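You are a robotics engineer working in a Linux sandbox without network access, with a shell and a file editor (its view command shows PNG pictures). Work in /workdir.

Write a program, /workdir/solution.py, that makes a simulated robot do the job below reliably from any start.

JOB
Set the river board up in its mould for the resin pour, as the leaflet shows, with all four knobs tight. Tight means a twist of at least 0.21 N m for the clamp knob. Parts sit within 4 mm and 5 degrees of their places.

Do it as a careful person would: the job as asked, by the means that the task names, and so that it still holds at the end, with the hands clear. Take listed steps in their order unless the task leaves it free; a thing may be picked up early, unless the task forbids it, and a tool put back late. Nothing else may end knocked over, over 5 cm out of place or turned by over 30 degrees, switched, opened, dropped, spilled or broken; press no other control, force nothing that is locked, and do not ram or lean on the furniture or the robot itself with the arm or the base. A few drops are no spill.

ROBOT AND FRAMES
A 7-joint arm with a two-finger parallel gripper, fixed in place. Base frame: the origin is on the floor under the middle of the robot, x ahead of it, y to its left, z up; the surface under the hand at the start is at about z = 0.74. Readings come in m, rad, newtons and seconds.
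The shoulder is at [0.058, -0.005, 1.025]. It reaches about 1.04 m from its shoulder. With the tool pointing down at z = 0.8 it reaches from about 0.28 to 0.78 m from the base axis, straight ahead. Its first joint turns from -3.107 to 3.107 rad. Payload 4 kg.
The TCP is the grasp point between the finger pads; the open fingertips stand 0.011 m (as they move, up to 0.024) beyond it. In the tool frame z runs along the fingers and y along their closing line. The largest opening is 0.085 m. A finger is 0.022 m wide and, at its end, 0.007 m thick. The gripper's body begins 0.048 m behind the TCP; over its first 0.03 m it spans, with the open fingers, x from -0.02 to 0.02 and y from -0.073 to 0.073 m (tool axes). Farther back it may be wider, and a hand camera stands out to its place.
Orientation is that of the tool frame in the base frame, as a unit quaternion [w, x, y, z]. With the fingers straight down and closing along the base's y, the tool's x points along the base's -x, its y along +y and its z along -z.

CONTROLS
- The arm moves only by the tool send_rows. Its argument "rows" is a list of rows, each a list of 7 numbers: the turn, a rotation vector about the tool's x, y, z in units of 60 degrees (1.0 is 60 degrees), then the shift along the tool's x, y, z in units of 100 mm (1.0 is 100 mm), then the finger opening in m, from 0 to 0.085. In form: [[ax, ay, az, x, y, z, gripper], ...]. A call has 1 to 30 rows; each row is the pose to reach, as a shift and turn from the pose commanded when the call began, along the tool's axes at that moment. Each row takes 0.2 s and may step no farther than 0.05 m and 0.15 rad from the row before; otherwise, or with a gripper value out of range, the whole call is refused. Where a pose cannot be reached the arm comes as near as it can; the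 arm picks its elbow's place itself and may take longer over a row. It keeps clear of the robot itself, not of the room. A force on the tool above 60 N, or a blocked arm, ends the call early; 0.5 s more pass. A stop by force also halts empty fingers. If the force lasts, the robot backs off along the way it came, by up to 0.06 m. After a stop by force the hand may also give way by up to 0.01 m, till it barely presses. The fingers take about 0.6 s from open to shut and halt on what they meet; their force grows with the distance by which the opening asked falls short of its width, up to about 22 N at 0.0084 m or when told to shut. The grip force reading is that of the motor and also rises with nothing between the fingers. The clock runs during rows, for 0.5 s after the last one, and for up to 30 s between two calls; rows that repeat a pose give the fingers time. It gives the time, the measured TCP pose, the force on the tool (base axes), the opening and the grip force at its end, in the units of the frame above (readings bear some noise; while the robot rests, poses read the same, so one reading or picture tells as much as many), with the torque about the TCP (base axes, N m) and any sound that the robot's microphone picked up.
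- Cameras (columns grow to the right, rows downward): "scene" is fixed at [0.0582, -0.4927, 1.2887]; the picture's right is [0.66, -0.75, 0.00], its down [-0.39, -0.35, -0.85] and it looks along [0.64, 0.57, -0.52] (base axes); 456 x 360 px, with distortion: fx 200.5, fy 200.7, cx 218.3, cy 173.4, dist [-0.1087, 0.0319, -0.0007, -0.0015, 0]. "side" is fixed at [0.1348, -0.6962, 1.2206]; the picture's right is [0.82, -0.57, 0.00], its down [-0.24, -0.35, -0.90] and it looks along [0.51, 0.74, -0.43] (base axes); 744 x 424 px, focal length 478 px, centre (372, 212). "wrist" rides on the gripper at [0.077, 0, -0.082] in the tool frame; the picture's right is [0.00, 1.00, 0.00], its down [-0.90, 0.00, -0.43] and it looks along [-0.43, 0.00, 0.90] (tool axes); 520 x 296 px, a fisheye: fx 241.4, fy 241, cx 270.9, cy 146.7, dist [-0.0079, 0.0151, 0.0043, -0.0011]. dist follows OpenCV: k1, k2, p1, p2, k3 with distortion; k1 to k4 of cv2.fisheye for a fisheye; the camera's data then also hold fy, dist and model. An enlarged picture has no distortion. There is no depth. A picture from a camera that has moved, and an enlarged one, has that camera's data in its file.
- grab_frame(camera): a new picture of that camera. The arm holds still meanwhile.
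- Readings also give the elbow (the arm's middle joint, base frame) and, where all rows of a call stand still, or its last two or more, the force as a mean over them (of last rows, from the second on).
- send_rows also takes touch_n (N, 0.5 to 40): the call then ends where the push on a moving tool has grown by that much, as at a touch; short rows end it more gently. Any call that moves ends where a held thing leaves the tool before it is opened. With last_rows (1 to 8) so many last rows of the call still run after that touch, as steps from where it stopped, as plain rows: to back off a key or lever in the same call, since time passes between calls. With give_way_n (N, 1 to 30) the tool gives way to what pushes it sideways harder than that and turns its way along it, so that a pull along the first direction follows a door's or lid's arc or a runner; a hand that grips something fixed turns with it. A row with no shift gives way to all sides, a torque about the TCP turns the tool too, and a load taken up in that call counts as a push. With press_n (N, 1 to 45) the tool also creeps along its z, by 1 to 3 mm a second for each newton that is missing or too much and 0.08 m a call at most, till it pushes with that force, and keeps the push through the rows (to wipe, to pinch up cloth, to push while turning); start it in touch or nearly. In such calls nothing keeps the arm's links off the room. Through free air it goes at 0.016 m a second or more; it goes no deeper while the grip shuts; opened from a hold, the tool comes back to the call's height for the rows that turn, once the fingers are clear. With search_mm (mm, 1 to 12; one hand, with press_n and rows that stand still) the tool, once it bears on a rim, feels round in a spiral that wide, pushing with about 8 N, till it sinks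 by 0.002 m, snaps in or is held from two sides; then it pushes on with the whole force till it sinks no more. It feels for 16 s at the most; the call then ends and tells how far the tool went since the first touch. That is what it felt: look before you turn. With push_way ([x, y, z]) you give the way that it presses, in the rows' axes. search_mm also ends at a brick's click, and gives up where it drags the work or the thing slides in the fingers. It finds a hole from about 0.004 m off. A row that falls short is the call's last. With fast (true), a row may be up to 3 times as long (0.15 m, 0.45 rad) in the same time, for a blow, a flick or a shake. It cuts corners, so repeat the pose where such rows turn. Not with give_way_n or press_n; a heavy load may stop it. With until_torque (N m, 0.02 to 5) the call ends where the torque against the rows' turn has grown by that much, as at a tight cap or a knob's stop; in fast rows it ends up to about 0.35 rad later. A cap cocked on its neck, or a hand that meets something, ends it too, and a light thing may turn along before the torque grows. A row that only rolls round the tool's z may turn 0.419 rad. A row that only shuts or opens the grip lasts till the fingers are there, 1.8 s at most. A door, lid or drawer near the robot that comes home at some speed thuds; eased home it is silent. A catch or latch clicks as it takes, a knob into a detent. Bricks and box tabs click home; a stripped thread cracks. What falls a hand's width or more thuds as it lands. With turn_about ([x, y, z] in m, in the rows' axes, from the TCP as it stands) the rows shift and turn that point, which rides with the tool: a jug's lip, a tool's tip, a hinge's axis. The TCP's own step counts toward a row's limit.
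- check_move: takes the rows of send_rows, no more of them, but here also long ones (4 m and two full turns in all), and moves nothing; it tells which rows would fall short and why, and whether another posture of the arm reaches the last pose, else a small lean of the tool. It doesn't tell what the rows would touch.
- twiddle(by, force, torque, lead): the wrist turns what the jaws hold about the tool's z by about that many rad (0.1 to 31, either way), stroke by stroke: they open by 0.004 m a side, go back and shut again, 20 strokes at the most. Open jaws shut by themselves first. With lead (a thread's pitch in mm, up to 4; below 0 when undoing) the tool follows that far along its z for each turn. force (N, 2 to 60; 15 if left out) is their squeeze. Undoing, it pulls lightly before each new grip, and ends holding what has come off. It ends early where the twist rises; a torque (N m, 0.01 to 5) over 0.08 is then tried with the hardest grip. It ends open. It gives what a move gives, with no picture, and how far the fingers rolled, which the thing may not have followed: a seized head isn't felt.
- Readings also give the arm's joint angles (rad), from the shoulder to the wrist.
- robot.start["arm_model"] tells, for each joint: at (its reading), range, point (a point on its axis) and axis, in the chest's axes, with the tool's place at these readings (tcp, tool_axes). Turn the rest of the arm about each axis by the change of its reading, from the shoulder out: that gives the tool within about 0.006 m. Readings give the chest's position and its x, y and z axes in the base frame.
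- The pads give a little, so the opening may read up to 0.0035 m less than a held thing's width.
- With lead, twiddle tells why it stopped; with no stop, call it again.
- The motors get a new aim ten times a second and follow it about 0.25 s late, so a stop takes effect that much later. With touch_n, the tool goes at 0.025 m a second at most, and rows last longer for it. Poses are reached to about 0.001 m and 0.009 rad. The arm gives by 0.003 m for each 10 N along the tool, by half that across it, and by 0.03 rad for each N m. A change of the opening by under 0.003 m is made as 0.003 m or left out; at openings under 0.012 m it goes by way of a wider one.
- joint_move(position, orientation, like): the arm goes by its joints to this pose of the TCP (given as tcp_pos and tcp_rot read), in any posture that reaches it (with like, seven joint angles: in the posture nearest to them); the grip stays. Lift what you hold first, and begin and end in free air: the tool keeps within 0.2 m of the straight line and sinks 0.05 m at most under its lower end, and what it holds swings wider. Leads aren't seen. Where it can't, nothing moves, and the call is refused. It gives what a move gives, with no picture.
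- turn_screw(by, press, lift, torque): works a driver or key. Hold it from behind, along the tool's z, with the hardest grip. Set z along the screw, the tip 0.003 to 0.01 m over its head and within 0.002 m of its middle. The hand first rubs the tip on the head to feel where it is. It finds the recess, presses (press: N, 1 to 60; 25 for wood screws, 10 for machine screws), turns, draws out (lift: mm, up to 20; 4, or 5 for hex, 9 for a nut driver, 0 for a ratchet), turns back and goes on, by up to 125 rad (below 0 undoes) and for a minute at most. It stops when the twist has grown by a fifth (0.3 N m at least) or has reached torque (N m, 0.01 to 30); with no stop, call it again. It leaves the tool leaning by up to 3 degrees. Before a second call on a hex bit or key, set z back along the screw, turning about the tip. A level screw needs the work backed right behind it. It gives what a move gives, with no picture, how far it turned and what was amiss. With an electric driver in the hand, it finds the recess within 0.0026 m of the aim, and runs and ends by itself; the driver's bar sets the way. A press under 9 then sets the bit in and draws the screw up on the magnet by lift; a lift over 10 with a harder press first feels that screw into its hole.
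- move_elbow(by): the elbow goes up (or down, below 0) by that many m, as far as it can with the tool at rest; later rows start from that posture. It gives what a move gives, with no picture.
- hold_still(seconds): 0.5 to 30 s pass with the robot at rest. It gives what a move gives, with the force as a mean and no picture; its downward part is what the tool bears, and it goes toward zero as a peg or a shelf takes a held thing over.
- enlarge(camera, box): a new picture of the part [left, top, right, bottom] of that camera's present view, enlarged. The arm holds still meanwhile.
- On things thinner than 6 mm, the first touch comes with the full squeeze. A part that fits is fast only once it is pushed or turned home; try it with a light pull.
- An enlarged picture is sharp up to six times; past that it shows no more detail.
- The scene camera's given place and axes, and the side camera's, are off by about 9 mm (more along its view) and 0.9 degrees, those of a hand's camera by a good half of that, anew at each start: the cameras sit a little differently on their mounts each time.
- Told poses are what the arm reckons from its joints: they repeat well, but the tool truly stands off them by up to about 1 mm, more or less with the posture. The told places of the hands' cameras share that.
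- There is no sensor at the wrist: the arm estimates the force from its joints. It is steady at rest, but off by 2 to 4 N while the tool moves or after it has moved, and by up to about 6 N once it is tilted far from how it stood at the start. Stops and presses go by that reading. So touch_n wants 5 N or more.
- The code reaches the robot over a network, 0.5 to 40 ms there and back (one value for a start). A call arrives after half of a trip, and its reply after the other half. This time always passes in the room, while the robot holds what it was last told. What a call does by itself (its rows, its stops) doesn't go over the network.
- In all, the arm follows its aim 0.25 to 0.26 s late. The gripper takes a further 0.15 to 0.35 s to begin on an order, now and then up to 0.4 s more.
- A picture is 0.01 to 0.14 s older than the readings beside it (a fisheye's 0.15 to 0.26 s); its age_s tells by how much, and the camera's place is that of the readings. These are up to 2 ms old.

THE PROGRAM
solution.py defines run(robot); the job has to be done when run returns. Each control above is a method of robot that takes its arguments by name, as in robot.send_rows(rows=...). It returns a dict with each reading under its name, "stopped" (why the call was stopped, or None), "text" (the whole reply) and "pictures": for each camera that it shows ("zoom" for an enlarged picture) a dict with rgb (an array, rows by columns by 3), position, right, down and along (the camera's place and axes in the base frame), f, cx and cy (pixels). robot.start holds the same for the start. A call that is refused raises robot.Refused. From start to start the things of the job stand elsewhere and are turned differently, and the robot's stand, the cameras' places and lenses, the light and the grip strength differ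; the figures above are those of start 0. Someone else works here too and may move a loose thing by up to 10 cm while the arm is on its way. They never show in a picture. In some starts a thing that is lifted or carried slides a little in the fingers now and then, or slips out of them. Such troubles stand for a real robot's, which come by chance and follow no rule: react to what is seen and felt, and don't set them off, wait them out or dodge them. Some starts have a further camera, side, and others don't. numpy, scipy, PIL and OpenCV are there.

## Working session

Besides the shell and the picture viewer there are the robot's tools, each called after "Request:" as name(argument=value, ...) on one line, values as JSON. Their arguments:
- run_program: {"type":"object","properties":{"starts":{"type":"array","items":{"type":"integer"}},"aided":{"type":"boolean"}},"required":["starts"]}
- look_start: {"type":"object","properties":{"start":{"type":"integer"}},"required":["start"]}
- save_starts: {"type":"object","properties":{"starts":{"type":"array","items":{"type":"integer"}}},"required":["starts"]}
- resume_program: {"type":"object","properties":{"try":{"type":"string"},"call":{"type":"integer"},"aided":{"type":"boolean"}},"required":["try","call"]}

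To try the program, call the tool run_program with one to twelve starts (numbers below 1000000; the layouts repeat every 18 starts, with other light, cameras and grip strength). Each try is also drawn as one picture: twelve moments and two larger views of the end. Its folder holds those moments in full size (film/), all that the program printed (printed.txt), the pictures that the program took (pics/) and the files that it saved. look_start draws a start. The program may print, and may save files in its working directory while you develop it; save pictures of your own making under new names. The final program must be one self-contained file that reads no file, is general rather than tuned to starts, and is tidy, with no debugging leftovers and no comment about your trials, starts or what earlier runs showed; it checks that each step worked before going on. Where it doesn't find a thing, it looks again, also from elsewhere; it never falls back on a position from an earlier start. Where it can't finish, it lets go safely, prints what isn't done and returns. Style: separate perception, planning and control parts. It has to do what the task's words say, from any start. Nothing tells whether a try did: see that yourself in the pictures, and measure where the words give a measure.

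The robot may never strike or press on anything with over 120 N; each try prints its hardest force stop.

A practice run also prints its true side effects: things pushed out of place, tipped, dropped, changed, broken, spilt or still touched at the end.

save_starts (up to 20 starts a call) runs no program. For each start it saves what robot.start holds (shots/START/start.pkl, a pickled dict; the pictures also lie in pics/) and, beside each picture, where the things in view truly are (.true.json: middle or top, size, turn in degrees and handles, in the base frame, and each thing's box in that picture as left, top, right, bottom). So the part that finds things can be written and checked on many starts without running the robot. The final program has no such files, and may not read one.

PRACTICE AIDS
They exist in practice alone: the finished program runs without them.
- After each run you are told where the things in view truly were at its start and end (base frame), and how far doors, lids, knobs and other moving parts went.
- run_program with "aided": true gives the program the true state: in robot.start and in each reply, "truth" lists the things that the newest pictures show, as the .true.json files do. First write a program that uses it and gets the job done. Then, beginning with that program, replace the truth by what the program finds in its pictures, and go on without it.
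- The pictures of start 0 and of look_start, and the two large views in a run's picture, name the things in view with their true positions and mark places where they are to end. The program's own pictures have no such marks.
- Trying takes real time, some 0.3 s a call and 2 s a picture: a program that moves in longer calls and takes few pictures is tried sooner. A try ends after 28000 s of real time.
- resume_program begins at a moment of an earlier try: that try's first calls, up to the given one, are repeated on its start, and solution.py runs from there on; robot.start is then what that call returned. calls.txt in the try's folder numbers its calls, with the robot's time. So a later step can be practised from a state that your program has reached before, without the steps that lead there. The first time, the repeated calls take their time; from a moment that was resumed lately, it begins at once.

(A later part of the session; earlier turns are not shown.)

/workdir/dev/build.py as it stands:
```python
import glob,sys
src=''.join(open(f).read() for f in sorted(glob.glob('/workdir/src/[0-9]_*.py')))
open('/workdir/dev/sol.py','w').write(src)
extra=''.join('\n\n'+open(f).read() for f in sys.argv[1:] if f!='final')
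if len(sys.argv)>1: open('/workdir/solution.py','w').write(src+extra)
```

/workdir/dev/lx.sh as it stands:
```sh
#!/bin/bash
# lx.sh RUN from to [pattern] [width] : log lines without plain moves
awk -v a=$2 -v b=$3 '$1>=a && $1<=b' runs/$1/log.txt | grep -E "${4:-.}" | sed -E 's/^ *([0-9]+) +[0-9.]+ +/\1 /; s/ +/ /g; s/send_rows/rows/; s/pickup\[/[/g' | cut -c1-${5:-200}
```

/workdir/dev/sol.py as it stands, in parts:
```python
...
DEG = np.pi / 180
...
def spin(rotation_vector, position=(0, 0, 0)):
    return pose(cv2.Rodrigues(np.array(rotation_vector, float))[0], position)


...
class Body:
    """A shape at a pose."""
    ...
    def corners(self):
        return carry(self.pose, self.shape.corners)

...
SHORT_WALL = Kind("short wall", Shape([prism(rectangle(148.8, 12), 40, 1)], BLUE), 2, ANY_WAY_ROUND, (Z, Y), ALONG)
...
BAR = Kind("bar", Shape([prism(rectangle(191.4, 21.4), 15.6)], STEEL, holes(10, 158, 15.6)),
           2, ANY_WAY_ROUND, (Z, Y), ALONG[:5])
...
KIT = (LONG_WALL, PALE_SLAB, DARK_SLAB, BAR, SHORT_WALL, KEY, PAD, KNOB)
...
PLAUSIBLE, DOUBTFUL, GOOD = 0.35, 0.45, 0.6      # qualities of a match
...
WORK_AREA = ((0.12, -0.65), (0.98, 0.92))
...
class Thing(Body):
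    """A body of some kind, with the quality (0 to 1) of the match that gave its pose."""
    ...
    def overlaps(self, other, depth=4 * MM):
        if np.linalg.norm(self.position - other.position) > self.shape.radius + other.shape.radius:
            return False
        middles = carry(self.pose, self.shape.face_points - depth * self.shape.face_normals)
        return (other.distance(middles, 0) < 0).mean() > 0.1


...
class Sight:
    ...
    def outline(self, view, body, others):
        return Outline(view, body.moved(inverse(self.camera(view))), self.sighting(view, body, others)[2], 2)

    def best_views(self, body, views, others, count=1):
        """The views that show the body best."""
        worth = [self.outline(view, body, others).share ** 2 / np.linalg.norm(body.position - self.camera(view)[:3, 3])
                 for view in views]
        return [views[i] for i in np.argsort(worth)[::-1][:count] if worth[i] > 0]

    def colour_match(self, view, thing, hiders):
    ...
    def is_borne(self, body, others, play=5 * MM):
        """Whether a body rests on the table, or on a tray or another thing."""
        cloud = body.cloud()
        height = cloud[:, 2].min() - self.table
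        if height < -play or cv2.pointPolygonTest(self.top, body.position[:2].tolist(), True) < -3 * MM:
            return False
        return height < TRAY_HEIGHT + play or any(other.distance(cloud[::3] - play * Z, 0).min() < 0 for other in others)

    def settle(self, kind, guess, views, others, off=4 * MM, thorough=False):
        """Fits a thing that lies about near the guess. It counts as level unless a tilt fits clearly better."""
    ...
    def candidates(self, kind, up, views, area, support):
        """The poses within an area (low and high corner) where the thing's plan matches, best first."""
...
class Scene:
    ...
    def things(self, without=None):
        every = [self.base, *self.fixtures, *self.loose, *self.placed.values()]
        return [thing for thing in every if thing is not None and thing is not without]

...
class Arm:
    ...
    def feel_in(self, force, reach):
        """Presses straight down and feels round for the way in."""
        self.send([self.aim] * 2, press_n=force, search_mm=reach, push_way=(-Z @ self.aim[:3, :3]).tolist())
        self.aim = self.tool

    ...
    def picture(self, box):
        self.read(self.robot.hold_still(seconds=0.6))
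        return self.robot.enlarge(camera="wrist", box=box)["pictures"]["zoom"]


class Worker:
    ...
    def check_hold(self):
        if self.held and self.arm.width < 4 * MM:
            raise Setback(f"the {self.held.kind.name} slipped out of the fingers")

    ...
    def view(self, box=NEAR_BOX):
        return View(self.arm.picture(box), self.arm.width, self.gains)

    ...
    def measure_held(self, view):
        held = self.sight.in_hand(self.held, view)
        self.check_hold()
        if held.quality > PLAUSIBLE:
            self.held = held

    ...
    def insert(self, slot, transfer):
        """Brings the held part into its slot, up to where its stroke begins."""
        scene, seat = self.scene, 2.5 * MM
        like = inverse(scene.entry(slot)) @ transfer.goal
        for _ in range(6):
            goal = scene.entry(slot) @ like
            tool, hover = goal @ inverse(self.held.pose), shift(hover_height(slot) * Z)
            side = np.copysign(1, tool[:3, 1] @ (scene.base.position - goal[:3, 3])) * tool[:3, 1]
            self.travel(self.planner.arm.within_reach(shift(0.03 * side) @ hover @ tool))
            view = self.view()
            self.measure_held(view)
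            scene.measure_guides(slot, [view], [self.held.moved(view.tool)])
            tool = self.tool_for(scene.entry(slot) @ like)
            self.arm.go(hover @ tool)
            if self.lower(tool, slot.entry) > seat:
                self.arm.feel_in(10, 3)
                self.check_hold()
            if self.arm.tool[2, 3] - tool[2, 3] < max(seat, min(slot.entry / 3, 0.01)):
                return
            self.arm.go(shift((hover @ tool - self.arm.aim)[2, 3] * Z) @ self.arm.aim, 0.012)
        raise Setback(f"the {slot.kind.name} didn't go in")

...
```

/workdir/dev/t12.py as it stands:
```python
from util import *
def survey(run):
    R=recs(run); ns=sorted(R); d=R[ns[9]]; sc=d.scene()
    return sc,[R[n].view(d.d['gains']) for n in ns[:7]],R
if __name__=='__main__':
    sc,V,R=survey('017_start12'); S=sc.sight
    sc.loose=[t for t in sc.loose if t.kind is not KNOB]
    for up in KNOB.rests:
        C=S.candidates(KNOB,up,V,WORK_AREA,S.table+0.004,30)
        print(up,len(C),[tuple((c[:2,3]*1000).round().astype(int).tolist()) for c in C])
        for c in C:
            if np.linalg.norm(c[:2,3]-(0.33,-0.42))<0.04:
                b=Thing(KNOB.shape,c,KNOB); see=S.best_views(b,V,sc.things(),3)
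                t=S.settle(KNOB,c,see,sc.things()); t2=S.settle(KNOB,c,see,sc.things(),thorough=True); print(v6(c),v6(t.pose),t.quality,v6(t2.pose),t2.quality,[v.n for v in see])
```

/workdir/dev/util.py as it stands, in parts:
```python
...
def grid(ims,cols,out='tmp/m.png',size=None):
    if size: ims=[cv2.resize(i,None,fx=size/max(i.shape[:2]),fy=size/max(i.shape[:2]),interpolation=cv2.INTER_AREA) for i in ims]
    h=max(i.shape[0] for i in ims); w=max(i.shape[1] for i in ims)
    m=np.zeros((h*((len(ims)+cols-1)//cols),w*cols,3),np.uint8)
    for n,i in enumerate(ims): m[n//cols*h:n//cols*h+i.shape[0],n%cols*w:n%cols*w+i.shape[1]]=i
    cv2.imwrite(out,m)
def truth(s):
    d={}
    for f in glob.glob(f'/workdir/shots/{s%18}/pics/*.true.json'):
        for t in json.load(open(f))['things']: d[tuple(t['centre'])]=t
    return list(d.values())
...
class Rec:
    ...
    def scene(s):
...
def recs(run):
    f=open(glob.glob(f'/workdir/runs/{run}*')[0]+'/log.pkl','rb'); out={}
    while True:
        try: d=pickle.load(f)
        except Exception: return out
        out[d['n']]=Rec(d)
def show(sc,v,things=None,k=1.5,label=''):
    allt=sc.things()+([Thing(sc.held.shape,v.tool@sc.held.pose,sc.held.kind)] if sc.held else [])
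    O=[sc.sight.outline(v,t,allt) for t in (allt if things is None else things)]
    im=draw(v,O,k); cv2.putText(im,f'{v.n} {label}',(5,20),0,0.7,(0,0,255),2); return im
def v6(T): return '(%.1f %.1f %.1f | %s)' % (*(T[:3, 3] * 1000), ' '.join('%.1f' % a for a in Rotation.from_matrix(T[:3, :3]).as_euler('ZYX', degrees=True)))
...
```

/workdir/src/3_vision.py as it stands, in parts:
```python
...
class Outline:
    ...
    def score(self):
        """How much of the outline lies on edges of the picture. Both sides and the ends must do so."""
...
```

View /workdir/tmp/m.png

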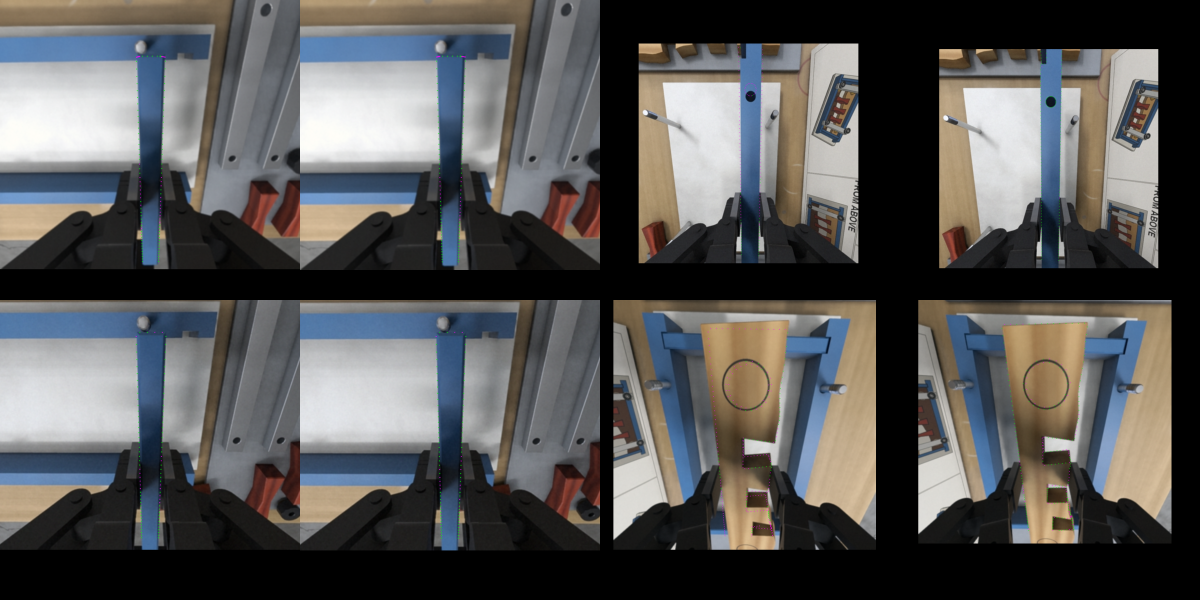

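```bash
cd /workdir; dev/lx.sh 018_start19 100 160 "moved|lower|search_mm|find_at|fill|touch_n': 10|release|pick" 210 | cut -c1-230
```

```text
100 > insert [slot short wall[131. 0.] transfer[[(0.0 0.0 19.4 | 0.0 0.0 180.0) w12.0 b25 o34.0 c0.00] goal(630.3 -100.2 780.1 | -0.1 0.0 0.0) o22.0 c0.00]] 
103 moved -0.8 -0.0 0.7 0.0 -1.4 0.1 0.77
104 > lower [(630.6 -100.1 799.7 | -0.1 -1.6 180.0) 0.0400] 
106 . rows 16 {'touch_n': 10} (631.2 -100.2 802.3 | -0.2 -0.9 -180.0) w12.0 F [-0.6 -3.7 -0.7] q [0. 1.3 0.9 0.2] stopped in row 16: TOUCH 
106 < lower -> 0.0026 
107 . rows 2 {'press_n': 10, 'search_mm': 3} (631.6 -99.5 802.0 | 0.7 -0.3 179.9) w12.0 F [-7.8 -6.4 8.6] q [0. 1.3 0.9 0.2] clock: 197.5 | tcp_pos: [0.6316, -0.0995, 0.802] | tcp_rot: [0.001, 1.0, 0.006, 0.003
107 > release [0.0220] 
115 < find_at slot short wall[131. 0.] -> short wall(625.9 -101.1 785.0 | 1.9 0.1 0.1)q0.28 
121 < find_at slot short wall[131. 0.] -> short wall(627.4 -104.6 783.3 | 4.6 -0.1 0.1)q0.35 
127 < find_at slot short wall[131. 0.] -> short wall(629.9 -100.3 783.9 | 0.9 0.1 0.1)q0.35 
127 ! fill the short wall doesn't sit fast in its place
127 > fill [slot short wall[131. 0.]] 
133 < transfer short wall(626.8 -95.8 800.9 | -3.4 16.7 -0.5)q0.58 -> transfer[[(0.0 0.0 19.4 | 0.0 0.0 180.0) w12.0 b25 o34.0 c0.38] goal(629.6 -99.9 780.1 | -0.0 0.0 0.0) o22.0 c0.38] 
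133 > pick [short wall(626.8 -95.8 800.9 | -3.4 16.7 -0.5)q0.58 [(0.0 0.0 19.4 | 0.0 0.0 180.0) w12.0 b25 o34.0 c0.38] [v130 v133]] 
141 > insert [slot short wall[131. 0.] transfer[[(0.0 0.0 19.4 | 0.0 0.0 180.0) w12.0 b25 o34.0 c0.38] goal(629.6 -99.9 780.1 | -0.0 0.0 0.0) o22.0 c0.38]] 
144 moved -0.4 0.0 4.8 0.0 -1.4 0.1 0.75
145 > lower [(629.1 -99.8 804.5 | 0.0 -1.1 180.0) 0.0400] 
147 . rows 16 {'touch_n': 10} (628.9 -99.6 840.1 | 0.0 -1.4 179.8) w12.0 F [-1.6 0.5 -1.5] q [0. 1.3 1. 0.2] stopped in row 7: TOUCH 
147 < lower -> 0.0356 
148 . rows 2 {'press_n': 10, 'search_mm': 3} (627.6 -99.8 803.8 | -0.2 1.3 179.9) w12.0 F [ 0.3 -0.9 -2.3] q [0.1 1.3 1. 0.2] stopped in row 2: it sank and bears again, or is held from two sides; the commanded 
148 > release [0.0220] 
156 < find_at slot short wall[131. 0.] -> short wall(628.2 -99.6 781.5 | -0.2 -0.0 -0.2)q0.82 
156 > fill [slot short wall[-131. 0.]] 
```

```bash
cd /workdir; P="moved|lower|search_mm|find_at|fill|touch_n': 10|release|transfer |staging"; dev/lx.sh 018_start26 490 560 "$P" 170; echo; dev/lx.sh 018_start28 448 505 "$P" 170
```

```text
494 moved -0.1 -0.2 -0.0 -0.0 0.0 0.1 0.88
495 > lower [(580.0 84.3 830.4 | -0.2 -0.2 -180.0) 0.0310] 
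497 . rows 14 {'touch_n': 10} (579.4 84.7 840.2 | -0.2 -0.3 -179.7) w22.0 F [ 0.1 -0.3 1. ] q [-0.9 1.5 -1.1 2.4] stopped in row 10: TOUCH 
497 < lower -> 0.0098 
498 . rows 2 {'press_n': 10, 'search_mm': 3} (578.9 84.9 839.5 | -0.2 -1.6 -179.9) w22.0 F [-0.5 -0.9 0.8] q [-0.9 1.5 -1.1 2.4] stopped in row 2: it sank and bears again
498 > release [0.0314] 
508 < find_at slot bar[95. 0.] -> bar(580.9 83.8 815.3 | -1.5 -1.2 -0.0)q0.54 
516 < find_at slot bar[95. 0.] -> bar(581.3 83.3 816.0 | -2.3 -0.6 -0.2)q0.48 
524 < find_at slot bar[95. 0.] -> bar(581.1 84.9 815.2 | -0.6 -1.1 -0.1)q0.53 
524 ! fill the bar doesn't sit fast in its place
524 > fill [slot bar[95. 0.]] 
531 < transfer bar(579.7 83.8 816.3 | -0.2 -5.0 -5.0)q0.77 -> transfer[[(0.0 0.0 19.1 | 0.0 0.0 180.0) w21.4 b13 o43.4 c0.66] goal(579.9 84.8 807.0 | -0.0 0.0 0.0) o31.4 
543 moved 0.0 0.2 0.0 0.0 -0.0 0.2 0.84
544 > lower [(580.1 84.7 826.5 | -0.0 -0.0 180.0) 0.0310] 
546 . rows 14 {'touch_n': 10} (580.9 85.1 841.9 | 0.1 0.0 179.8) w22.0 F [-0.7 -1. -2. ] q [-0.7 1.5 -1. 2.5] stopped in row 9: TOUCH 
546 < lower -> 0.0154 
547 . rows 2 {'press_n': 10, 'search_mm': 3} (580.0 85.4 825.4 | -1.0 -0.5 -179.7) w22.0 F [-1.1 -1.1 3.4] q [-0.7 1.5 -1. 2.5] clock: 836.1 | tcp_pos: [0.58, 0.0854, 0.8
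547 > release [0.0314] 
559 < find_at slot bar[95. 0.] -> bar(579.6 84.9 807.2 | -0.5 -0.1 -0.1)q0.67 
559 > fill [slot bar[-95. 0.]] 

452 moved 0.4 -0.1 0.4 -0.0 -0.1 -0.1 0.82
453 > lower [(428.7 -16.4 827.9 | -0.4 -0.2 -180.0) 0.0310] 
455 . rows 14 {'touch_n': 10} (428.9 -16.2 851.8 | -0.3 -0.3 -180.0) w21.9 F [ 0.9 1. -1.8] q [0.4 2.1 0.7 0.3] stopped in row 7: TOUCH 
455 < lower -> 0.0239 
456 . rows 2 {'press_n': 10, 'search_mm': 3} (428.2 -15.7 837.0 | -0.6 -1.9 179.8) w21.9 F [ 0.3 0.2 -0.2] q [0.3 2.1 0.6 0.3] stopped in row 2: it sank and bears again, 
456 > release [0.0314] 
464 < find_at slot bar[95. 0.] -> bar(428.9 -17.8 809.7 | -1.5 0.1 -0.0)q0.25 
470 < find_at slot bar[95. 0.] -> bar(429.9 -16.2 817.6 | -2.6 -0.5 -0.3)q0.50 
476 < find_at slot bar[95. 0.] -> bar(429.5 -16.6 813.9 | -0.9 -0.3 -0.3)q0.42 
476 ! fill the bar doesn't sit fast in its place
476 > fill [slot bar[95. 0.]] 
482 < transfer bar(428.8 -16.7 817.6 | 179.5 5.0 5.5)q0.74 -> transfer[[(-0.0 0.0 19.1 | 180.0 0.0 180.0) w21.4 b13 o43.4 c0.67] goal(429.2 -16.4 807.9 | 179.8 0.0 0.0) o
494 moved 0.4 0.2 0.1 0.0 -0.1 -0.0 0.84
495 > lower [(428.0 -16.3 827.5 | -0.4 -0.1 180.0) 0.0310] 
497 . rows 14 {'touch_n': 10} (427.7 -15.6 828.1 | -0.5 -0.1 -180.0) w21.9 F [ 1.1 -0.5 1.5] q [0.5 2.1 0.6 0.5] stopped in row 14: TOUCH 
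497 < lower -> 0.0006 
497 > release [0.0314] 
505 < find_at slot bar[95. 0.] -> bar(428.5 -16.0 808.5 | -0.4 -0.1 -0.2)q0.65 
505 > fill [slot bar[-95. 0.]] 
```

```bash
cd /workdir; python - <<'E'
import sys
sys.path.insert(0,'dev'); from ed import *
sub(6,'''                self.arm.feel_in(10, 3)
                self.check_hold()
            if self.arm.tool[2, 3] - tool[2, 3] < max(seat, min(slot.entry / 3, 0.01)):
                return
''','''                self.arm.feel_in(10, 3)
                self.measure_held(self.view())
            tops = [Body(slot.kind.shape, place).corners()[:, 2].max() for place in (self.arm.tool @ self.held.pose, goal)]
            if tops[0] - tops[1] < max(seat, min(slot.entry / 3, 0.01)):
                return
''')
E
P="moved|lower|search_mm|find_at|fill|touch_n|release|transfer |staging|!|recover|search|left|thud|held"; dev/lx.sh 018_start19 318 410 "$P" 190
```

```text
319 . rows 7 {'touch_n': 8} (489.3 -286.7 781.6 | -0.3 0.6 179.7) w37.2 F [ 0.3 -1.8 -1.9] q [0.1 1.6 0.8 0.6] 
324 moved 0.0 0.0 -1.5 0.2 1.2 0.0 0.76
325 > lower [(626.3 79.8 793.0 | -0.2 1.3 179.8) 0.0200] 
327 . rows 12 {'touch_n': 10} (626.9 79.8 793.4 | -0.5 0.6 179.9) w15.6 F [ 0.9 -0.6 -0.7] q [ 0.1 1.3 0.9 -0.1] stopped in row 12: TOUCH 
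327 < lower -> 0.0004 
327 > release [0.0251] 
335 < find_at slot key[-48. -3.] -> key(628.1 80.2 774.6 | 0.2 -0.0 0.5)q0.73 
335 > fill [slot key[48. 6.]] 
341 < staging key(424.7 -127.3 753.6 | 34.2 -0.0 90.0)q0.83 -> transfer[[(24.3 16.0 0.0 | 150.0 0.0 -90.0) w30.0 b17 o52.0 c4.97] goal(520.0 320.0 792.0 | 150.0 -90.0 0.0) o40.0 c9.67] 2.0s
348 . rows 7 {'touch_n': 8} (444.9 -113.7 769.4 | -146.2 -29.9 -179.6) w51.9 F [ 0.5 -2.3 -2.2] q [ 0.8 1.6 1.1 -2.1] 
354 moved -0.2 0.2 -0.5 0.0 0.1 -0.0 0.73
354 > lower [(512.4 306.5 815.8 | -120.1 60.0 179.9) 0.0040] 
356 . rows 7 {'touch_n': 10} (512.6 306.4 816.5 | -120.1 60.1 180.0) w30.0 F [-0.7 2. 0.3] q [ 0.2 2.3 1.1 -0.1] stopped in row 7: TOUCH 
356 < lower -> 0.0007 
356 > release [0.0400] 
366 < staging key(520.9 321.0 792.7 | -143.6 -90.0 -66.2)q0.77 -> transfer[[(13.6 0.0 13.6 | 180.0 -45.0 180.0) w20.2 b29 o42.2 c3.79] goal(520.0 340.0 763.0 | -60.0 0.0 0.0) o30.2 c4.25] 
372 . rows 10 {'touch_n': 8} (533.4 314.8 806.1 | -29.2 44.9 -179.7) w42.9 F [-1.1 -1.4 -0.4] q [ 0.2 0.7 1.8 -0.7] 
378 moved -0.1 -0.2 -0.1 -0.1 5.2 0.6 0.86
378 > lower [(525.9 330.1 777.9 | 120.8 -39.9 179.6) 0.0040] 
380 . rows 7 {'touch_n': 10} (526.8 330.1 775.4 | 121.1 -40.2 179.2) w20.7 F [-0.6 -1.5 4.5] q [-0.4 1.3 1. 2. ] 
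380 < lower -> -0.0025 
380 > release [0.0302] 
388 < transfer key(519.5 341.2 763.8 | -60.0 0.0 -0.0)q0.77 -> transfer[[(-0.0 0.0 19.3 | 180.0 0.0 180.0) w15.1 b20 o37.1 c0.05] goal(635.9 -16.5 775.3 | 179.8 0.0 -0.0) o25.1 c0.05] 
394 . rows 7 {'touch_n': 8} (520.6 341.3 782.4 | 119.7 -0.6 179.9) w37.2 F [-1.9 -1.1 -0.5] q [-0.1 1.4 0.9 1.4] 
397 . rows 20 (595.9 207.4 873.3 | 67.6 -0.7 -179.9) w0.0 F [ 0.7 -1.2 -0.9] q [0.1 1.3 1.1 0.9] stopped in row 13: the held thing left the tool; the commanded pose is now the measured one 
397 ! insert the key slipped out of the fingers
397 ! fill the key slipped out of the fingers
397 > recover [] 
405 < search key -> [key(580.9 252.3 760.8 | 45.4 -0.0 90.0)q0.82] 2.2s
405 > fill [slot key[48. 6.]] 
```

```bash
cd /workdir; P="moved|lower ->|search_mm|find_at|fill|transfer |staging|!|recover|search|left|thud|held"; dev/lx.sh 018_start32 132 240 "$P" 170; for s in 19 23 26 27 28; do echo == $s; grep -E "< search " runs/018_start$s/log.txt | awk '$1<30' | sed -E 's/\([^)]*\)//g; s/ +/ /g' | cut -c1-120 | awk '{printf "%s; ", $0}' | sed -E 's/[0-9]+ [0-9.]+ < search //g'; echo; grep -E "> survey" runs/018_start$s/log.txt | awk '{printf "%s ", $1}'; echo; done
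```

```text
138 < find_at slot short wall[131. 0.] -> short wall(632.9 86.9 780.3 | 90.8 0.0 0.1)q0.78 
138 > fill [slot short wall[-131. 0.]] 
144 < staging short wall(806.2 -192.1 747.1 | 115.9 0.1 90.0)q0.85 -> transfer[[(-48.8 19.4 0.0 | 150.0 0.0 -90.0) w40.0 b8 o62.0 c5.36] goal(420.0 -480.0 746.0 | 60.0 0.
155 moved -1.0 -0.1 1.6 -0.1 -1.4 0.5 0.84
167 < staging short wall(421.5 -480.3 747.7 | 59.9 -0.0 90.0)q0.73 -> transfer[[(11.2 19.4 0.0 | 150.0 0.0 -90.0) w40.0 b7 o62.0 c5.30] goal(420.0 -480.0 814.4 | 0.0 -90.
180 moved -1.2 -0.5 3.2 -0.1 2.2 0.3 0.83
192 < staging short wall(421.9 -480.3 815.1 | -86.0 -89.9 86.0)q0.67 -> transfer[[(14.7 0.0 25.5 | 180.0 -30.0 180.0) w12.0 b20 o34.0 c3.92] goal(420.0 -480.0 760.0 | 180
206 moved 0.5 -0.0 0.1 0.0 0.1 -0.1 0.84
217 < transfer short wall(421.3 -480.8 760.0 | 179.9 -0.0 0.2)q0.63 -> transfer[[(-0.0 0.0 19.4 | 180.0 0.0 180.0) w12.0 b25 o34.0 c0.01] goal(370.5 84.3 780.0 | -89.2 0.
225 . rows 6 (418.3 -481.5 835.4 | -0.1 0.5 179.5) w0.0 F [-1.6 0. -0.8] q [0.3 1.2 1.1 1.1] stopped in row 6: the held thing left the tool; the commanded pose is now the
225 ! pick the short wall slipped out of the fingers
225 ! fill the short wall slipped out of the fingers
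225 > recover [] 
233 < search short wall -> [short wall(421.2 -481.6 760.8 | 2.6 -0.0 -0.2)q0.72] 
233 > fill [slot short wall[-131. 0.]] 
239 < transfer short wall(421.1 -481.7 760.3 | 2.6 0.0 -0.3)q0.68 -> transfer[[(-0.0 0.0 19.4 | 180.0 0.0 180.0) w12.0 b25 o34.0 c0.25] goal(370.5 84.3 780.0 | -89.2 0.0 
== 19
 base -> [baseq0.73] 1.2s;  long wall -> [long wallq0.78 long wallq0.73] 4.5s;  pale slab -> [pale slabq0.70] 3.9s;  dark slab -> [dark slabq0.72] 4.5s;  bar -> [barq0.67 barq0.67] 3.0s;  short wall -> [short wallq0.73 short wallq0.64] 2.4s;  key -> [keyq0.79 keyq0.76 keyq0.74] 5.3s;  pad -> [padq0.77 padq0.77 padq0.75 padq0.63] 5.7s;  knob -> [knobq0.77 knobq0.75 knobq0.73 knobq0.65] 11.7s; 
0 842 
== 23
 base -> [baseq0.80] 1.4s;  long wall -> [long wallq0.74 long wallq0.68] 5.0s;  pale slab -> [pale slabq0.72] 3.8s;  dark slab -> [dark slabq0.71] 5.3s;  bar -> [barq0.69 barq0.66] 4.4s;  short wall -> [short wallq0.69 short wallq0.64] 2.9s;  key -> [keyq0.79 keyq0.78 keyq0.64] 2.3s;  pad -> [padq0.82 padq0.75 padq0.74 padq0.70] 2.9s;  knob -> [knobq0.73 knobq0.71 knobq0.68 knobq0.68] 4.8s; 
0 615 
== 26
 base -> [baseq0.70] 1.4s;  long wall -> [long wallq0.84 long wallq0.79] 5.3s;  pale slab -> [pale slabq0.74] 4.2s;  dark slab -> [dark slabq0.74] 5.2s;  bar -> [barq0.68 barq0.65] 3.2s;  short wall -> [short wallq0.69 short wallq0.66] 2.4s;  key -> [keyq0.80 keyq0.80 keyq0.72] 2.4s;  pad -> [padq0.76 padq0.73 padq0.66 padq0.61] 7.8s;  knob -> [knobq0.74 knobq0.72 knobq0.72 knobq0.70] 4.4s; 
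0 837 864 931 
== 27
 base -> [baseq0.79] 1.3s;  long wall -> [long wallq0.88 long wallq0.80] 5.0s;  pale slab -> [pale slabq0.73] 4.2s;  dark slab -> [dark slabq0.76] 4.4s;  bar -> [barq0.74 barq0.67] 3.5s;  short wall -> [short wallq0.65] 6.8s;  key -> [keyq0.84 keyq0.79 keyq0.75] 2.8s;  pad -> [padq0.77 padq0.76 padq0.74 padq0.63] 2.7s;  knob -> [knobq0.72 knobq0.68 knobq0.66 knobq0.58] 26.7s; 
0 121 
== 28
 base -> [baseq0.75] 1.4s;  long wall -> [long wallq0.75 long wallq0.72] 4.5s;  pale slab -> [pale slabq0.73] 3.8s;  dark slab -> [dark slabq0.74] 5.8s;  bar -> [] 9.7s;  short wall -> [short wallq0.59 short wallq0.51] 7.9s;  key -> [keyq0.78 keyq0.67 keyq0.62] 2.7s;  pad -> [padq0.81 padq0.79 padq0.69 padq0.65] 3.4s;  knob -> [knobq0.78 knobq0.74 knobq0.73 knobq0.68] 2.8s; 
0 412 
```

```bash
cd /workdir; P="review|search|!|fill|survey|inspect"; dev/lx.sh 018_start19 825 870 "$P" 150 | grep -v "^[0-9]* \. "; echo; dev/lx.sh 018_start23 600 640 "$P" 150 | grep -v "^[0-9]* \. "; cat dev/t14.py; python - <<'E' 2>/dev/null
import sys; sys.path.insert(0,'dev')
from util import *
ims=[]
for s,name in ((28,'hold-down bar'),(27,'short mould wall')):
    R=recs(f'018_start{s}'); N=sorted(R); g=R[N[9]].d['gains']; sc=R[N[9]].scene()
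    for t in [t for t in truth(s) if t['name']==name]:
        K=BAR if s==28 else SHORT_WALL
        b=Thing(K.shape,spin(t['yaw']*DEG*Z,t['centre']),K); V=sc.sight.best_views(b,[R[n].view(g) for n in N[:7]],[],3)
        f=sc.sight.settle(K,b.pose,V,sc.things()); print(s,t['centre'],t['tilt'],v6(f.pose),f.quality,[v.n for v in V])
        ims.append(show(sc,V[0],[f],k=1))
grid(ims,2)
E
```

```text
842 > fill [slot knob[-95. -79.]] 
842 > survey [-4] 
864 review [v845 v848 v851 v854 v857 v861 v864] None gone [] 0.0s
864 < search knob -> [knob(539.4 -452.3 756.1 | -100.3 -90.0 -174.2)q0.54] 9.7s
864 > inspect [knob(539.4 -452.3 756.1 | -100.3 -90.0 -174.2)q0.54 0] 
870 review [v867 v870] knob(539.5 -452.0 755.1 | 143.5 -90.0 -57.2)q0.53 gone [] 2.3s

615 > fill [slot knob[-95. -79.]] 
615 > survey [-4] 
636 review [v618 v621 v624 v627 v630 v633 v636] None gone [] 0.0s
636 < search knob -> [knob(440.0 -238.2 761.7 | 0.8 0.0 0.0)q0.72] 2.0s
636 > inspect [knob(440.0 -238.2 761.7 | 0.8 0.0 0.0)q0.72 0] 
# survey detection test on logged runs
from util import *
from t12 import survey
NAMES={'long mould wall':LONG_WALL,'short mould wall':SHORT_WALL,'hold-down bar':BAR,'dark wood slab':DARK_SLAB,'pale wood slab':PALE_SLAB,'bow-tie key':KEY,'pressure pad':PAD}
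for run in sys.argv[1:]:
    s=int(run.split('start')[1])
    if run.startswith('010'):
        mount,bp,log=load010(s); V=views010(log); sc=Scene(); sc.sight.mount=mount; sc.base=Thing(BASE.shape,bp,BASE,1); sc.sight.table=bp[2,3]-0.02
    else: sc,V,R=survey(run); sc.loose=[]
    t0=time.process_time(); sc.search_fixtures(V); sc.search_parts(V); T=truth(s); out=[]
    for t in sc.loose:
        up=t.pose[2,2]
        if t.kind is KNOB: out.append('kn(%.0f %.0f %.0f u%.1f)%.2f'%(*(t.position*1000),up,t.quality)); continue
        d=min(np.linalg.norm(np.array(x['centre'])-t.position) for x in T if NAMES.get(x['name']) is t.kind)*1000
        if d>6 or t.quality<0.5: out.append('%s(%.0f %.0f)d%.0f q%.2f'%(t.kind.name,*(t.position[:2]*1000),d,t.quality))
    print(run,'%.0fs'%(time.process_time()-t0),'miss',[k.name for k in KIT if sc.missing(k)],' '.join(out),flush=True)
28 [0.46, -0.128, 0.756] 0 (459.0 -122.4 767.6 | -89.8 0.0 -0.0) 0.05007044360651396 [3, 21, 9]
28 [0.46, -0.183, 0.756] 0 (457.6 -183.6 747.6 | -89.0 -0.0 0.0) 0.09727208906225278 [3, 21, 9]
27 [0.63, -0.088, 0.768] 0 (623.8 -89.5 783.8 | -87.1 -0.0 0.0) 0.02558176548261331 [9, 21, 12]
27 [0.63, -0.143, 0.768] 0 (625.4 -145.6 809.0 | -93.8 0.0 -0.0) 0.030430617213944806 [9, 3, 21]
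```

View /workdir/tmp/m.png

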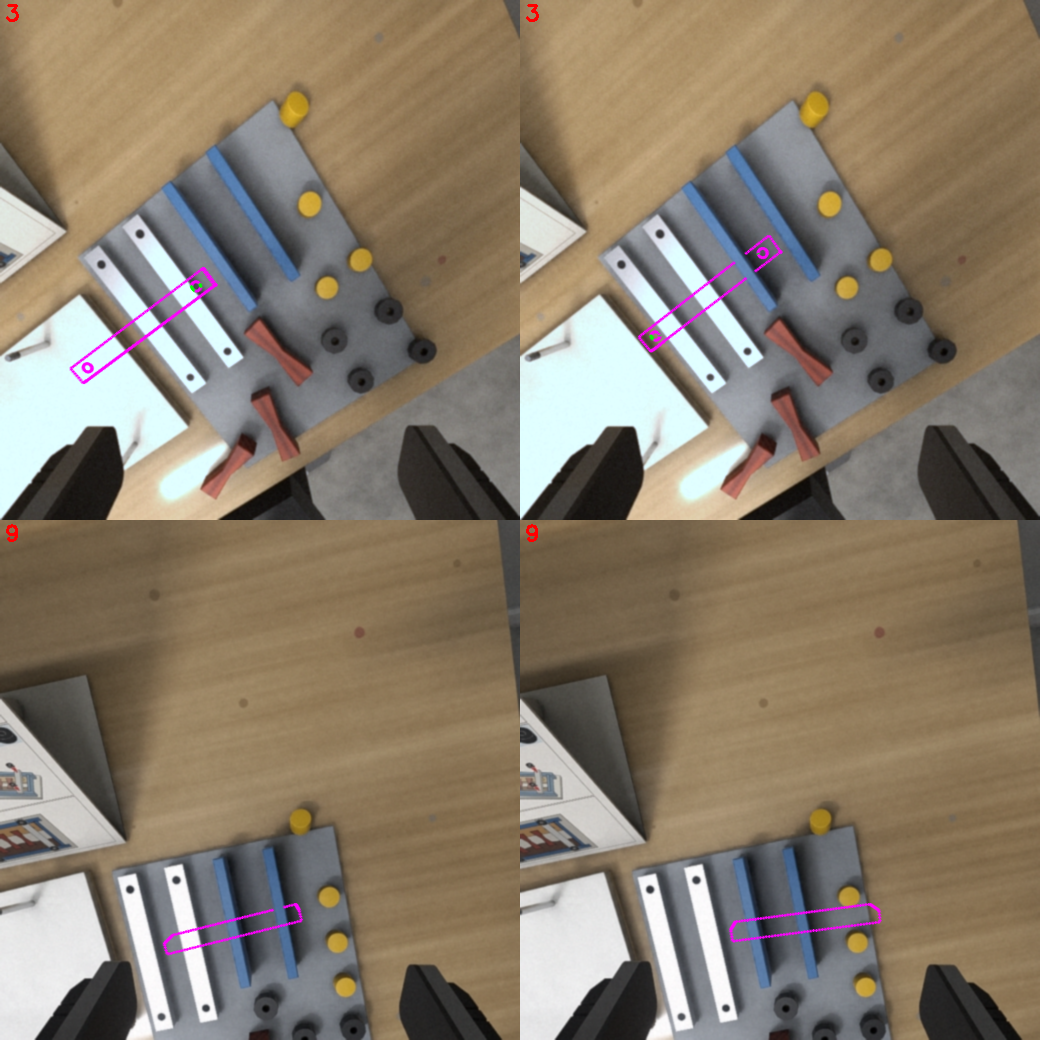

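```bash
cd /workdir; cat src/3_vision.py; cat > tmp/t28.py <<'E'
import sys; sys.path.insert(0,'dev')
from util import *
for s,name in ((28,'hold-down bar'),(27,'short mould wall')):
    R=recs(f'018_start{s}'); N=sorted(R); g=R[N[9]].d['gains']; sc=R[N[9]].scene(); S=sc.sight; print(g)
    VV=[R[n].view(g) for n in N[:7]]
    K=BAR if s==28 else SHORT_WALL
    others=[t for t in sc.things() if t.kind is not K and (t.kind not in KIT or KIT.index(t.kind)<KIT.index(K))]
    for t in [t for t in truth(s) if t['name']==name]:
        b=Thing(K.shape,spin((t['yaw']+90)*DEG*Z,t['centre']),K); V=S.best_views(b,VV,[],3)
        f=S.settle(K,b.pose,V,others); print(s,t['centre'],t['tilt'],v6(f.pose),round(f.quality,2),[(v.n,round(S.outline(v,f,others).score(),2),round(S.colour_match(v,f,[]),2)) for v in V])
    print([v6(c) for c in S.candidates(K,Z,VV,WORK_AREA,S.table+0.004)[:8]])
E
python tmp/t28.py 2>/dev/null
```

```text
# ======================================================================================
# Perception
# ======================================================================================

def colour_features(rgb):
    logs = np.log(rgb + 8)
    return np.stack([logs[..., 0] - logs[..., 1], logs[..., 2] - logs[..., 1], np.log(rgb.mean(-1) + 8)], -1)


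def likeness(rgb, colour):
    """How well pixels match a colour, from 0 to 1."""
    middle, width = np.moveaxis(np.float32(colour), -2, 0)
    return 1 / (1 + ((((colour_features(rgb) - middle) / width) ** 2).sum(-1) / 2) ** 2)


def white_balance(pictures):
    """The gains that make the nearly grey pixels of the pictures grey."""
    pixels = np.vstack([picture["rgb"][::6, ::6].reshape(-1, 3) for picture in pictures]).astype(float)
    tints = colour_features(pixels[(pixels.min(1) > 50) & (pixels.max(1) < 245)])[:, :2]
    cast = np.zeros(2)
    for _ in range(6):
        cast = np.average(tints, 0, np.exp(-((tints - cast) ** 2).sum(1) / (2 * 0.07 ** 2)))
    gains = np.exp([-cast[0], 0, -cast[1]])
    return gains / gains.mean()


class View:
    """An undistorted picture of the hand camera, with the tool's pose and opening at that time."""

    def __init__(self, picture, opening, gains):
        told = frame_of([picture[name] for name in ("right", "down", "along")], picture["position"])
        self.tool = told @ inverse(TOLD_MOUNT)
        self.opening = opening
        self.focal = picture["f"]
        self.centre = np.array([picture["cx"], picture["cy"]]) - 0.5
        self.image = cv2.GaussianBlur((picture["rgb"] * gains).astype(np.float32), (0, 0), 0.7)
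        self.extent = np.array(self.image.shape[1::-1])
        self.slopes = [cv2.Scharr(self.image, cv2.CV_32F, *order) / 32 for order in ((1, 0), (0, 1))]
        self.light = cv2.GaussianBlur(self.image.mean(2), (0, 0), 2) + 20

    def project(self, points):
        """Pixels of points that are given in the camera's frame."""
        return points[..., :2] / np.maximum(points[..., 2:], 0.01) * self.focal + self.centre

    def shows(self, points, border=3):
        pixels = self.project(points)
        return (points[..., 2] > 0.02) & ((pixels > border) & (pixels < self.extent - 1 - border)).all(-1)

    def edges_across(self, pixels, normals, span, colours, count=4):
        """The clearest edges along each normal: their offsets in pixels and their weights (0 to 1).
        Each edge should have its colour on the side that its normal points to."""
        steps = np.arange(-np.ceil(span) - 1, np.ceil(span) + 1.25, 0.5)
        track = pixels[:, None] + steps[:, None] * normals[:, None]
        right, down = (sample(slope, track) for slope in self.slopes)
        nx, ny = normals.T[:, :, None, None]
        across = np.linalg.norm(right * nx + down * ny, axis=2)
        along = np.linalg.norm(right * ny - down * nx, axis=2)
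        before, here, after = across[:, :-2], across[:, 1:-1], across[:, 2:]
        contrast = np.maximum(across - 0.7 * along, 0)[:, 1:-1] / sample(self.light, track)[:, 1:-1]
        inner = likeness(sample(self.image, track[:, 1:-1] + 2.5 * normals[:, None]), colours[:, None])
        weights = clarity(contrast) * ((here > before) & (here >= after))
        weights *= np.minimum(0.3 + 1.5 * inner, 1)
        offsets = steps[1:-1] + 0.25 * (after - before) / np.maximum(2 * here - before - after, 1e-6)
        best = np.argsort(-weights, axis=1)[:, :count]
        return np.take_along_axis(np.clip(offsets, -99, 99), best, 1), np.take_along_axis(weights, best, 1)


def sample(image, pixels):
    return cv2.remap(image, pixels.astype(np.float32), None, cv2.INTER_LINEAR, borderMode=cv2.BORDER_REPLICATE)


def clarity(contrast):
    return contrast ** 2 / (contrast ** 2 + 0.05 ** 2)


def in_sight(view, points, hiders):
    """Which points (camera frame) lie in the picture and behind none of the hiders."""
    seen = view.shows(points)
    for hider in hiders:
        if seen.any():
            seen[seen] = ~hider.blocks(np.zeros(3), points[seen])
    return seen


class Outline:
    """The edges of a body (camera frame) that a view should show, and the edges found near them."""

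    def __init__(self, view, body, hiders, span):
        shape = body.shape
        facing = np.einsum("nij,nj->ni", shape.edge_faces, inverse(body.pose)[:3, 3] - shape.edge_points) > 0
        rim = facing[:, 0] != facing[:, 1]
        drawn = np.flatnonzero(rim | (shape.is_sharp & facing.any(1)))
        own = in_sight(view, carry(body.pose, shape.edge_points[drawn]), [body])
        outside = ~view.shows(carry(body.pose, shape.edge_points[drawn]))
        chosen = drawn[own][in_sight(view, carry(body.pose, shape.edge_points[drawn[own]]), hiders)]
        self.view, self.points = view, shape.edge_points[chosen]
        self.is_end = (np.abs(shape.edge_ways[chosen, 0]) < 0.7) | shape.is_mark[chosen]
        self.share = len(chosen) / max(own.sum() + outside.sum(), 1)
        self.pixels = self.pixels_at(body.pose)
        way = view.project(carry(body.pose, self.points + 0.1 * MM * shape.edge_ways[chosen])) - self.pixels
        inward = self.points - 0.1 * MM * shape.edge_faces[chosen].sum(1)
        self.normals = unit(way[:, ::-1] * (1, -1))
        self.normals[((view.project(carry(body.pose, inward)) - self.pixels) * self.normals).sum(1) < 0] *= -1
        # An edge counts by its length in the picture; a crease between two lit faces counts half.
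        scale = view.focal / np.maximum(carry(body.pose, self.points)[:, 2], 0.02)
        self.worth = np.minimum(np.linalg.norm(way, axis=1) / (0.1 * MM * scale), 1)
        self.worth *= np.where(rim[chosen] | shape.is_mark[chosen], 1, 0.5)
        self.slack = np.hypot(0.7, 0.25 * MM * scale)
        self.offsets = self.weights = np.zeros((0, 4))
        if len(chosen):
            self.offsets, self.weights = view.edges_across(self.pixels, self.normals, span, shape.edge_colours[chosen])

    def pixels_at(self, frame):
        return self.view.project(carry(frame, self.points))

    def travel(self, frame):
        """How far each edge moves across itself when the body goes to that pose."""
        return ((self.pixels_at(frame) - self.pixels) * self.normals).sum(1)

    def score(self):
        """How much of the outline lies on edges of the picture. Both sides and the ends must do so."""
        hits = (self.weights * np.exp(-0.5 * (self.offsets / self.slack[:, None]) ** 2)).max(1, initial=0)
        overall = hits @ self.worth / (self.worth.sum() + 2)
        is_left = self.normals @ np.linalg.eigh(self.normals.T @ self.normals)[1][:, 1] > 0
        left, right, ends = ((hits @ (self.worth * part) + 3 * overall) / (self.worth @ part + 3)
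                             for part in (is_left, ~is_left, self.is_end))
        return np.sqrt(np.sqrt(left * right) * ends)


def match_edges(sightings, poses_for, doubt, span):
    """Finds the parameters that lay the shapes' outlines on the edges of the pictures.

    sightings: (view, shape, hiders) for each outline, the hiders in the camera's frame.
    poses_for: gives the shapes' poses in the camera's frame for a vector of parameters.
    doubt: how far each parameter may be from zero. span: how far to look, in pixels.
    Returns the parameters and the outlines that they give."""
    doubt = np.asarray(doubt, float)
    size, noise = len(doubt), np.random.default_rng(0)

    def outlines_at(guess, reach):
        return [Outline(view, Body(shape, frame), hiders, reach)
                for (view, shape, hiders), frame in zip(sightings, poses_for(guess * doubt))]

    guess = np.zeros(size)
    for reach, tries in ((span, 32), (max(span / 3, 2.5), 8), (2, 1)):
        outlines = outlines_at(guess, reach)
        offsets, weights, worth, slack = (np.concatenate([getattr(outline, name) for outline in outlines])
                                          for name in ("offsets", "weights", "worth", "slack"))
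        if len(worth) < 8:
            break
        slopes = np.column_stack([
            np.concatenate([outline.travel(frame) for outline, frame in zip(outlines, poses_for(near * doubt))])
            for near in guess + 0.01 * np.eye(size)]) / 0.01
        # One more unknown: all edges may lie a little inside or outside the shape's.
        slopes, prior, eye = np.c_[slopes, 0.6 * slack], np.r_[guess, 0], np.eye(size + 1)
        worth = worth * min(1, 30 * len(outlines) / worth.sum())
        scatter = np.linalg.inv(eye + slopes.T @ slopes * 4 * size / (len(worth) * reach ** 2))
        steps = noise.multivariate_normal(np.zeros(size + 1), scatter, tries)
        steps[0] = 0
        for blur in np.geomspace(max(reach / 3, 1), 0.8, 6).tolist() + [0.8] * 3:
            miss = offsets - (steps @ slopes.T)[..., None]
            belief = weights * np.exp(-0.5 * (miss / np.maximum(blur, 0.7 * slack)[:, None]) ** 2)
            belief *= (worth / (belief.sum(2) + 0.2) / (0.6 * blur) ** 2)[..., None]
            stiffness = (slopes.T * belief.sum(2)[:, None]) @ slopes + eye
            pull = (belief * miss).sum(2) @ slopes - prior - steps
            steps += np.linalg.solve(stiffness, pull[..., None])[..., 0]
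        miss = offsets - (steps @ slopes.T)[..., None]
        merit = (weights * np.exp(-0.5 * (miss / slack[:, None]) ** 2)).max(2) @ worth
        guess = guess + steps[np.argmax(merit - 0.25 * ((prior + steps) ** 2).sum(1)), :size]
    return guess * doubt, outlines_at(guess, 2)
[0.884 1.004 1.111]
28 [0.46, -0.128, 0.756] 0 (459.0 -128.9 755.8 | -0.1 0.0 0.0) 0.59 [(3, np.float64(0.53), np.float32(0.45)), (21, np.float64(0.73), np.float32(0.99)), (9, np.float64(0.65), np.float32(0.49))]
28 [0.46, -0.183, 0.756] 0 (458.9 -183.8 756.0 | -0.2 0.0 0.0) 0.53 [(3, np.float64(0.56), np.float32(0.38)), (21, np.float64(0.68), np.float32(0.98)), (9, np.float64(0.69), np.float32(0.95))]
['(465.4 437.4 751.3 | 177.6 0.0 0.0)', '(837.4 203.4 751.3 | 87.6 0.0 0.0)', '(439.4 437.4 751.3 | 177.6 0.0 0.0)', '(367.4 435.4 751.3 | 2.4 0.0 0.0)', '(403.4 439.4 751.3 | 0.0 0.0 0.0)', '(465.4 -162.6 751.3 | 0.0 0.0 0.0)', '(391.4 439.4 751.3 | 0.0 0.0 0.0)', '(337.4 439.4 751.3 | 0.0 0.0 0.0)']
[1.001 0.999 1.   ]
27 [0.63, -0.088, 0.768] 0 (629.8 -88.4 767.8 | 0.0 0.0 -0.1) 0.71 [(9, np.float64(0.59), np.float32(0.82)), (21, np.float64(0.78), np.float32(0.99)), (3, np.float64(0.77), np.float32(0.87))]
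27 [0.63, -0.143, 0.768] 0 (629.7 -143.3 768.5 | 0.1 -0.0 0.1) 0.65 [(9, np.float64(0.57), np.float32(0.87)), (21, np.float64(0.77), np.float32(0.94)), (3, np.float64(0.6), np.float32(0.94))]
['(481.0 647.0 763.7 | 0.0 0.0 0.0)', '(629.0 -143.0 763.7 | 0.0 0.0 0.0)', '(501.0 647.0 763.7 | 0.0 0.0 0.0)', '(597.0 647.0 763.7 | 0.0 0.0 0.0)', '(611.0 647.0 763.7 | 0.0 0.0 0.0)', '(575.0 647.0 763.7 | 0.0 0.0 0.0)', '(551.0 647.0 763.7 | 0.0 0.0 0.0)', '(517.0 647.0 763.7 | 0.0 0.0 0.0)']
```

```bash
cd /workdir; python - <<'E'
import sys
sys.path.insert(0,'dev'); from ed import *
sub(3,'''        self.image = cv2.GaussianBlur((picture["rgb"] * gains).astype(np.float32), (0, 0), 0.7)
''','''        balanced = np.minimum(picture["rgb"] * gains, 255 * gains.min())      # glare stays white
        self.image = cv2.GaussianBlur(balanced.astype(np.float32), (0, 0), 0.7)
''')
E
cat >> tmp/t28.py <<'E'
    C=S.candidates(K,Z,VV,WORK_AREA,S.table+0.004); k=0
    for i,c in enumerate(C):
        b=Thing(K.shape,c,K)
        if S.is_borne(b,others,0.012) and not any(b.overlaps(o) for o in others if o.kind in KIT and o.quality>GOOD):
            V=S.best_views(b,VV,others,3); k+=1
            if k<10: print('  ',i,v6(c),V and round(S.settle(K,c,V,others).quality,2))
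E
python tmp/t28.py 2>/dev/null | grep -v "^\['"
```

```text
[0.884 1.004 1.111]
28 [0.46, -0.128, 0.756] 0 (459.0 -128.9 755.9 | -0.1 0.0 -0.0) 0.63 [(3, np.float64(0.54), np.float32(0.97)), (21, np.float64(0.73), np.float32(0.99)), (9, np.float64(0.63), np.float32(0.96))]
28 [0.46, -0.183, 0.756] 0 (458.9 -183.6 756.4 | -0.3 0.1 0.0) 0.64 [(3, np.float64(0.6), np.float32(0.97)), (21, np.float64(0.68), np.float32(0.98)), (9, np.float64(0.66), np.float32(0.96))]
   0 (459.4 -182.6 751.3 | 0.0 0.0 0.0) 0.64
   1 (457.4 -128.6 751.3 | 0.0 0.0 0.0) 0.63
   2 (465.4 437.4 751.3 | 177.6 0.0 0.0) 0.24
   3 (431.4 -76.6 751.3 | 0.0 0.0 0.0) 0.11
   4 (837.4 203.4 751.3 | 87.6 0.0 0.0) 0.05
   5 (519.4 11.4 751.3 | 90.0 0.0 0.0) 0.11
   6 (469.4 -128.6 751.3 | 177.6 0.0 0.0) 0.63
   7 (439.4 437.4 751.3 | 177.6 0.0 0.0) 0.15
   8 (367.4 435.4 751.3 | 2.4 0.0 0.0) 0.13
[1.001 0.999 1.   ]
27 [0.63, -0.088, 0.768] 0 (629.8 -88.4 767.8 | 0.0 0.0 -0.1) 0.71 [(9, np.float64(0.59), np.float32(0.82)), (21, np.float64(0.78), np.float32(0.99)), (3, np.float64(0.77), np.float32(0.87))]
27 [0.63, -0.143, 0.768] 0 (629.7 -143.3 768.5 | 0.1 -0.0 0.1) 0.65 [(9, np.float64(0.57), np.float32(0.87)), (21, np.float64(0.77), np.float32(0.94)), (3, np.float64(0.6), np.float32(0.94))]
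   0 (481.0 647.0 763.7 | 0.0 0.0 0.0) 0.05
   1 (629.0 -143.0 763.7 | 0.0 0.0 0.0) 0.65
   2 (501.0 647.0 763.7 | 0.0 0.0 0.0) 0.22
   3 (597.0 647.0 763.7 | 0.0 0.0 0.0) 0.19
   4 (611.0 647.0 763.7 | 0.0 0.0 0.0) 0.23
   5 (575.0 647.0 763.7 | 0.0 0.0 0.0) 0.15
   6 (551.0 647.0 763.7 | 0.0 0.0 0.0) 0.16
   7 (517.0 647.0 763.7 | 0.0 0.0 0.0) 0.21
   8 (629.0 -89.0 763.7 | 0.0 0.0 0.0) 0.68
```

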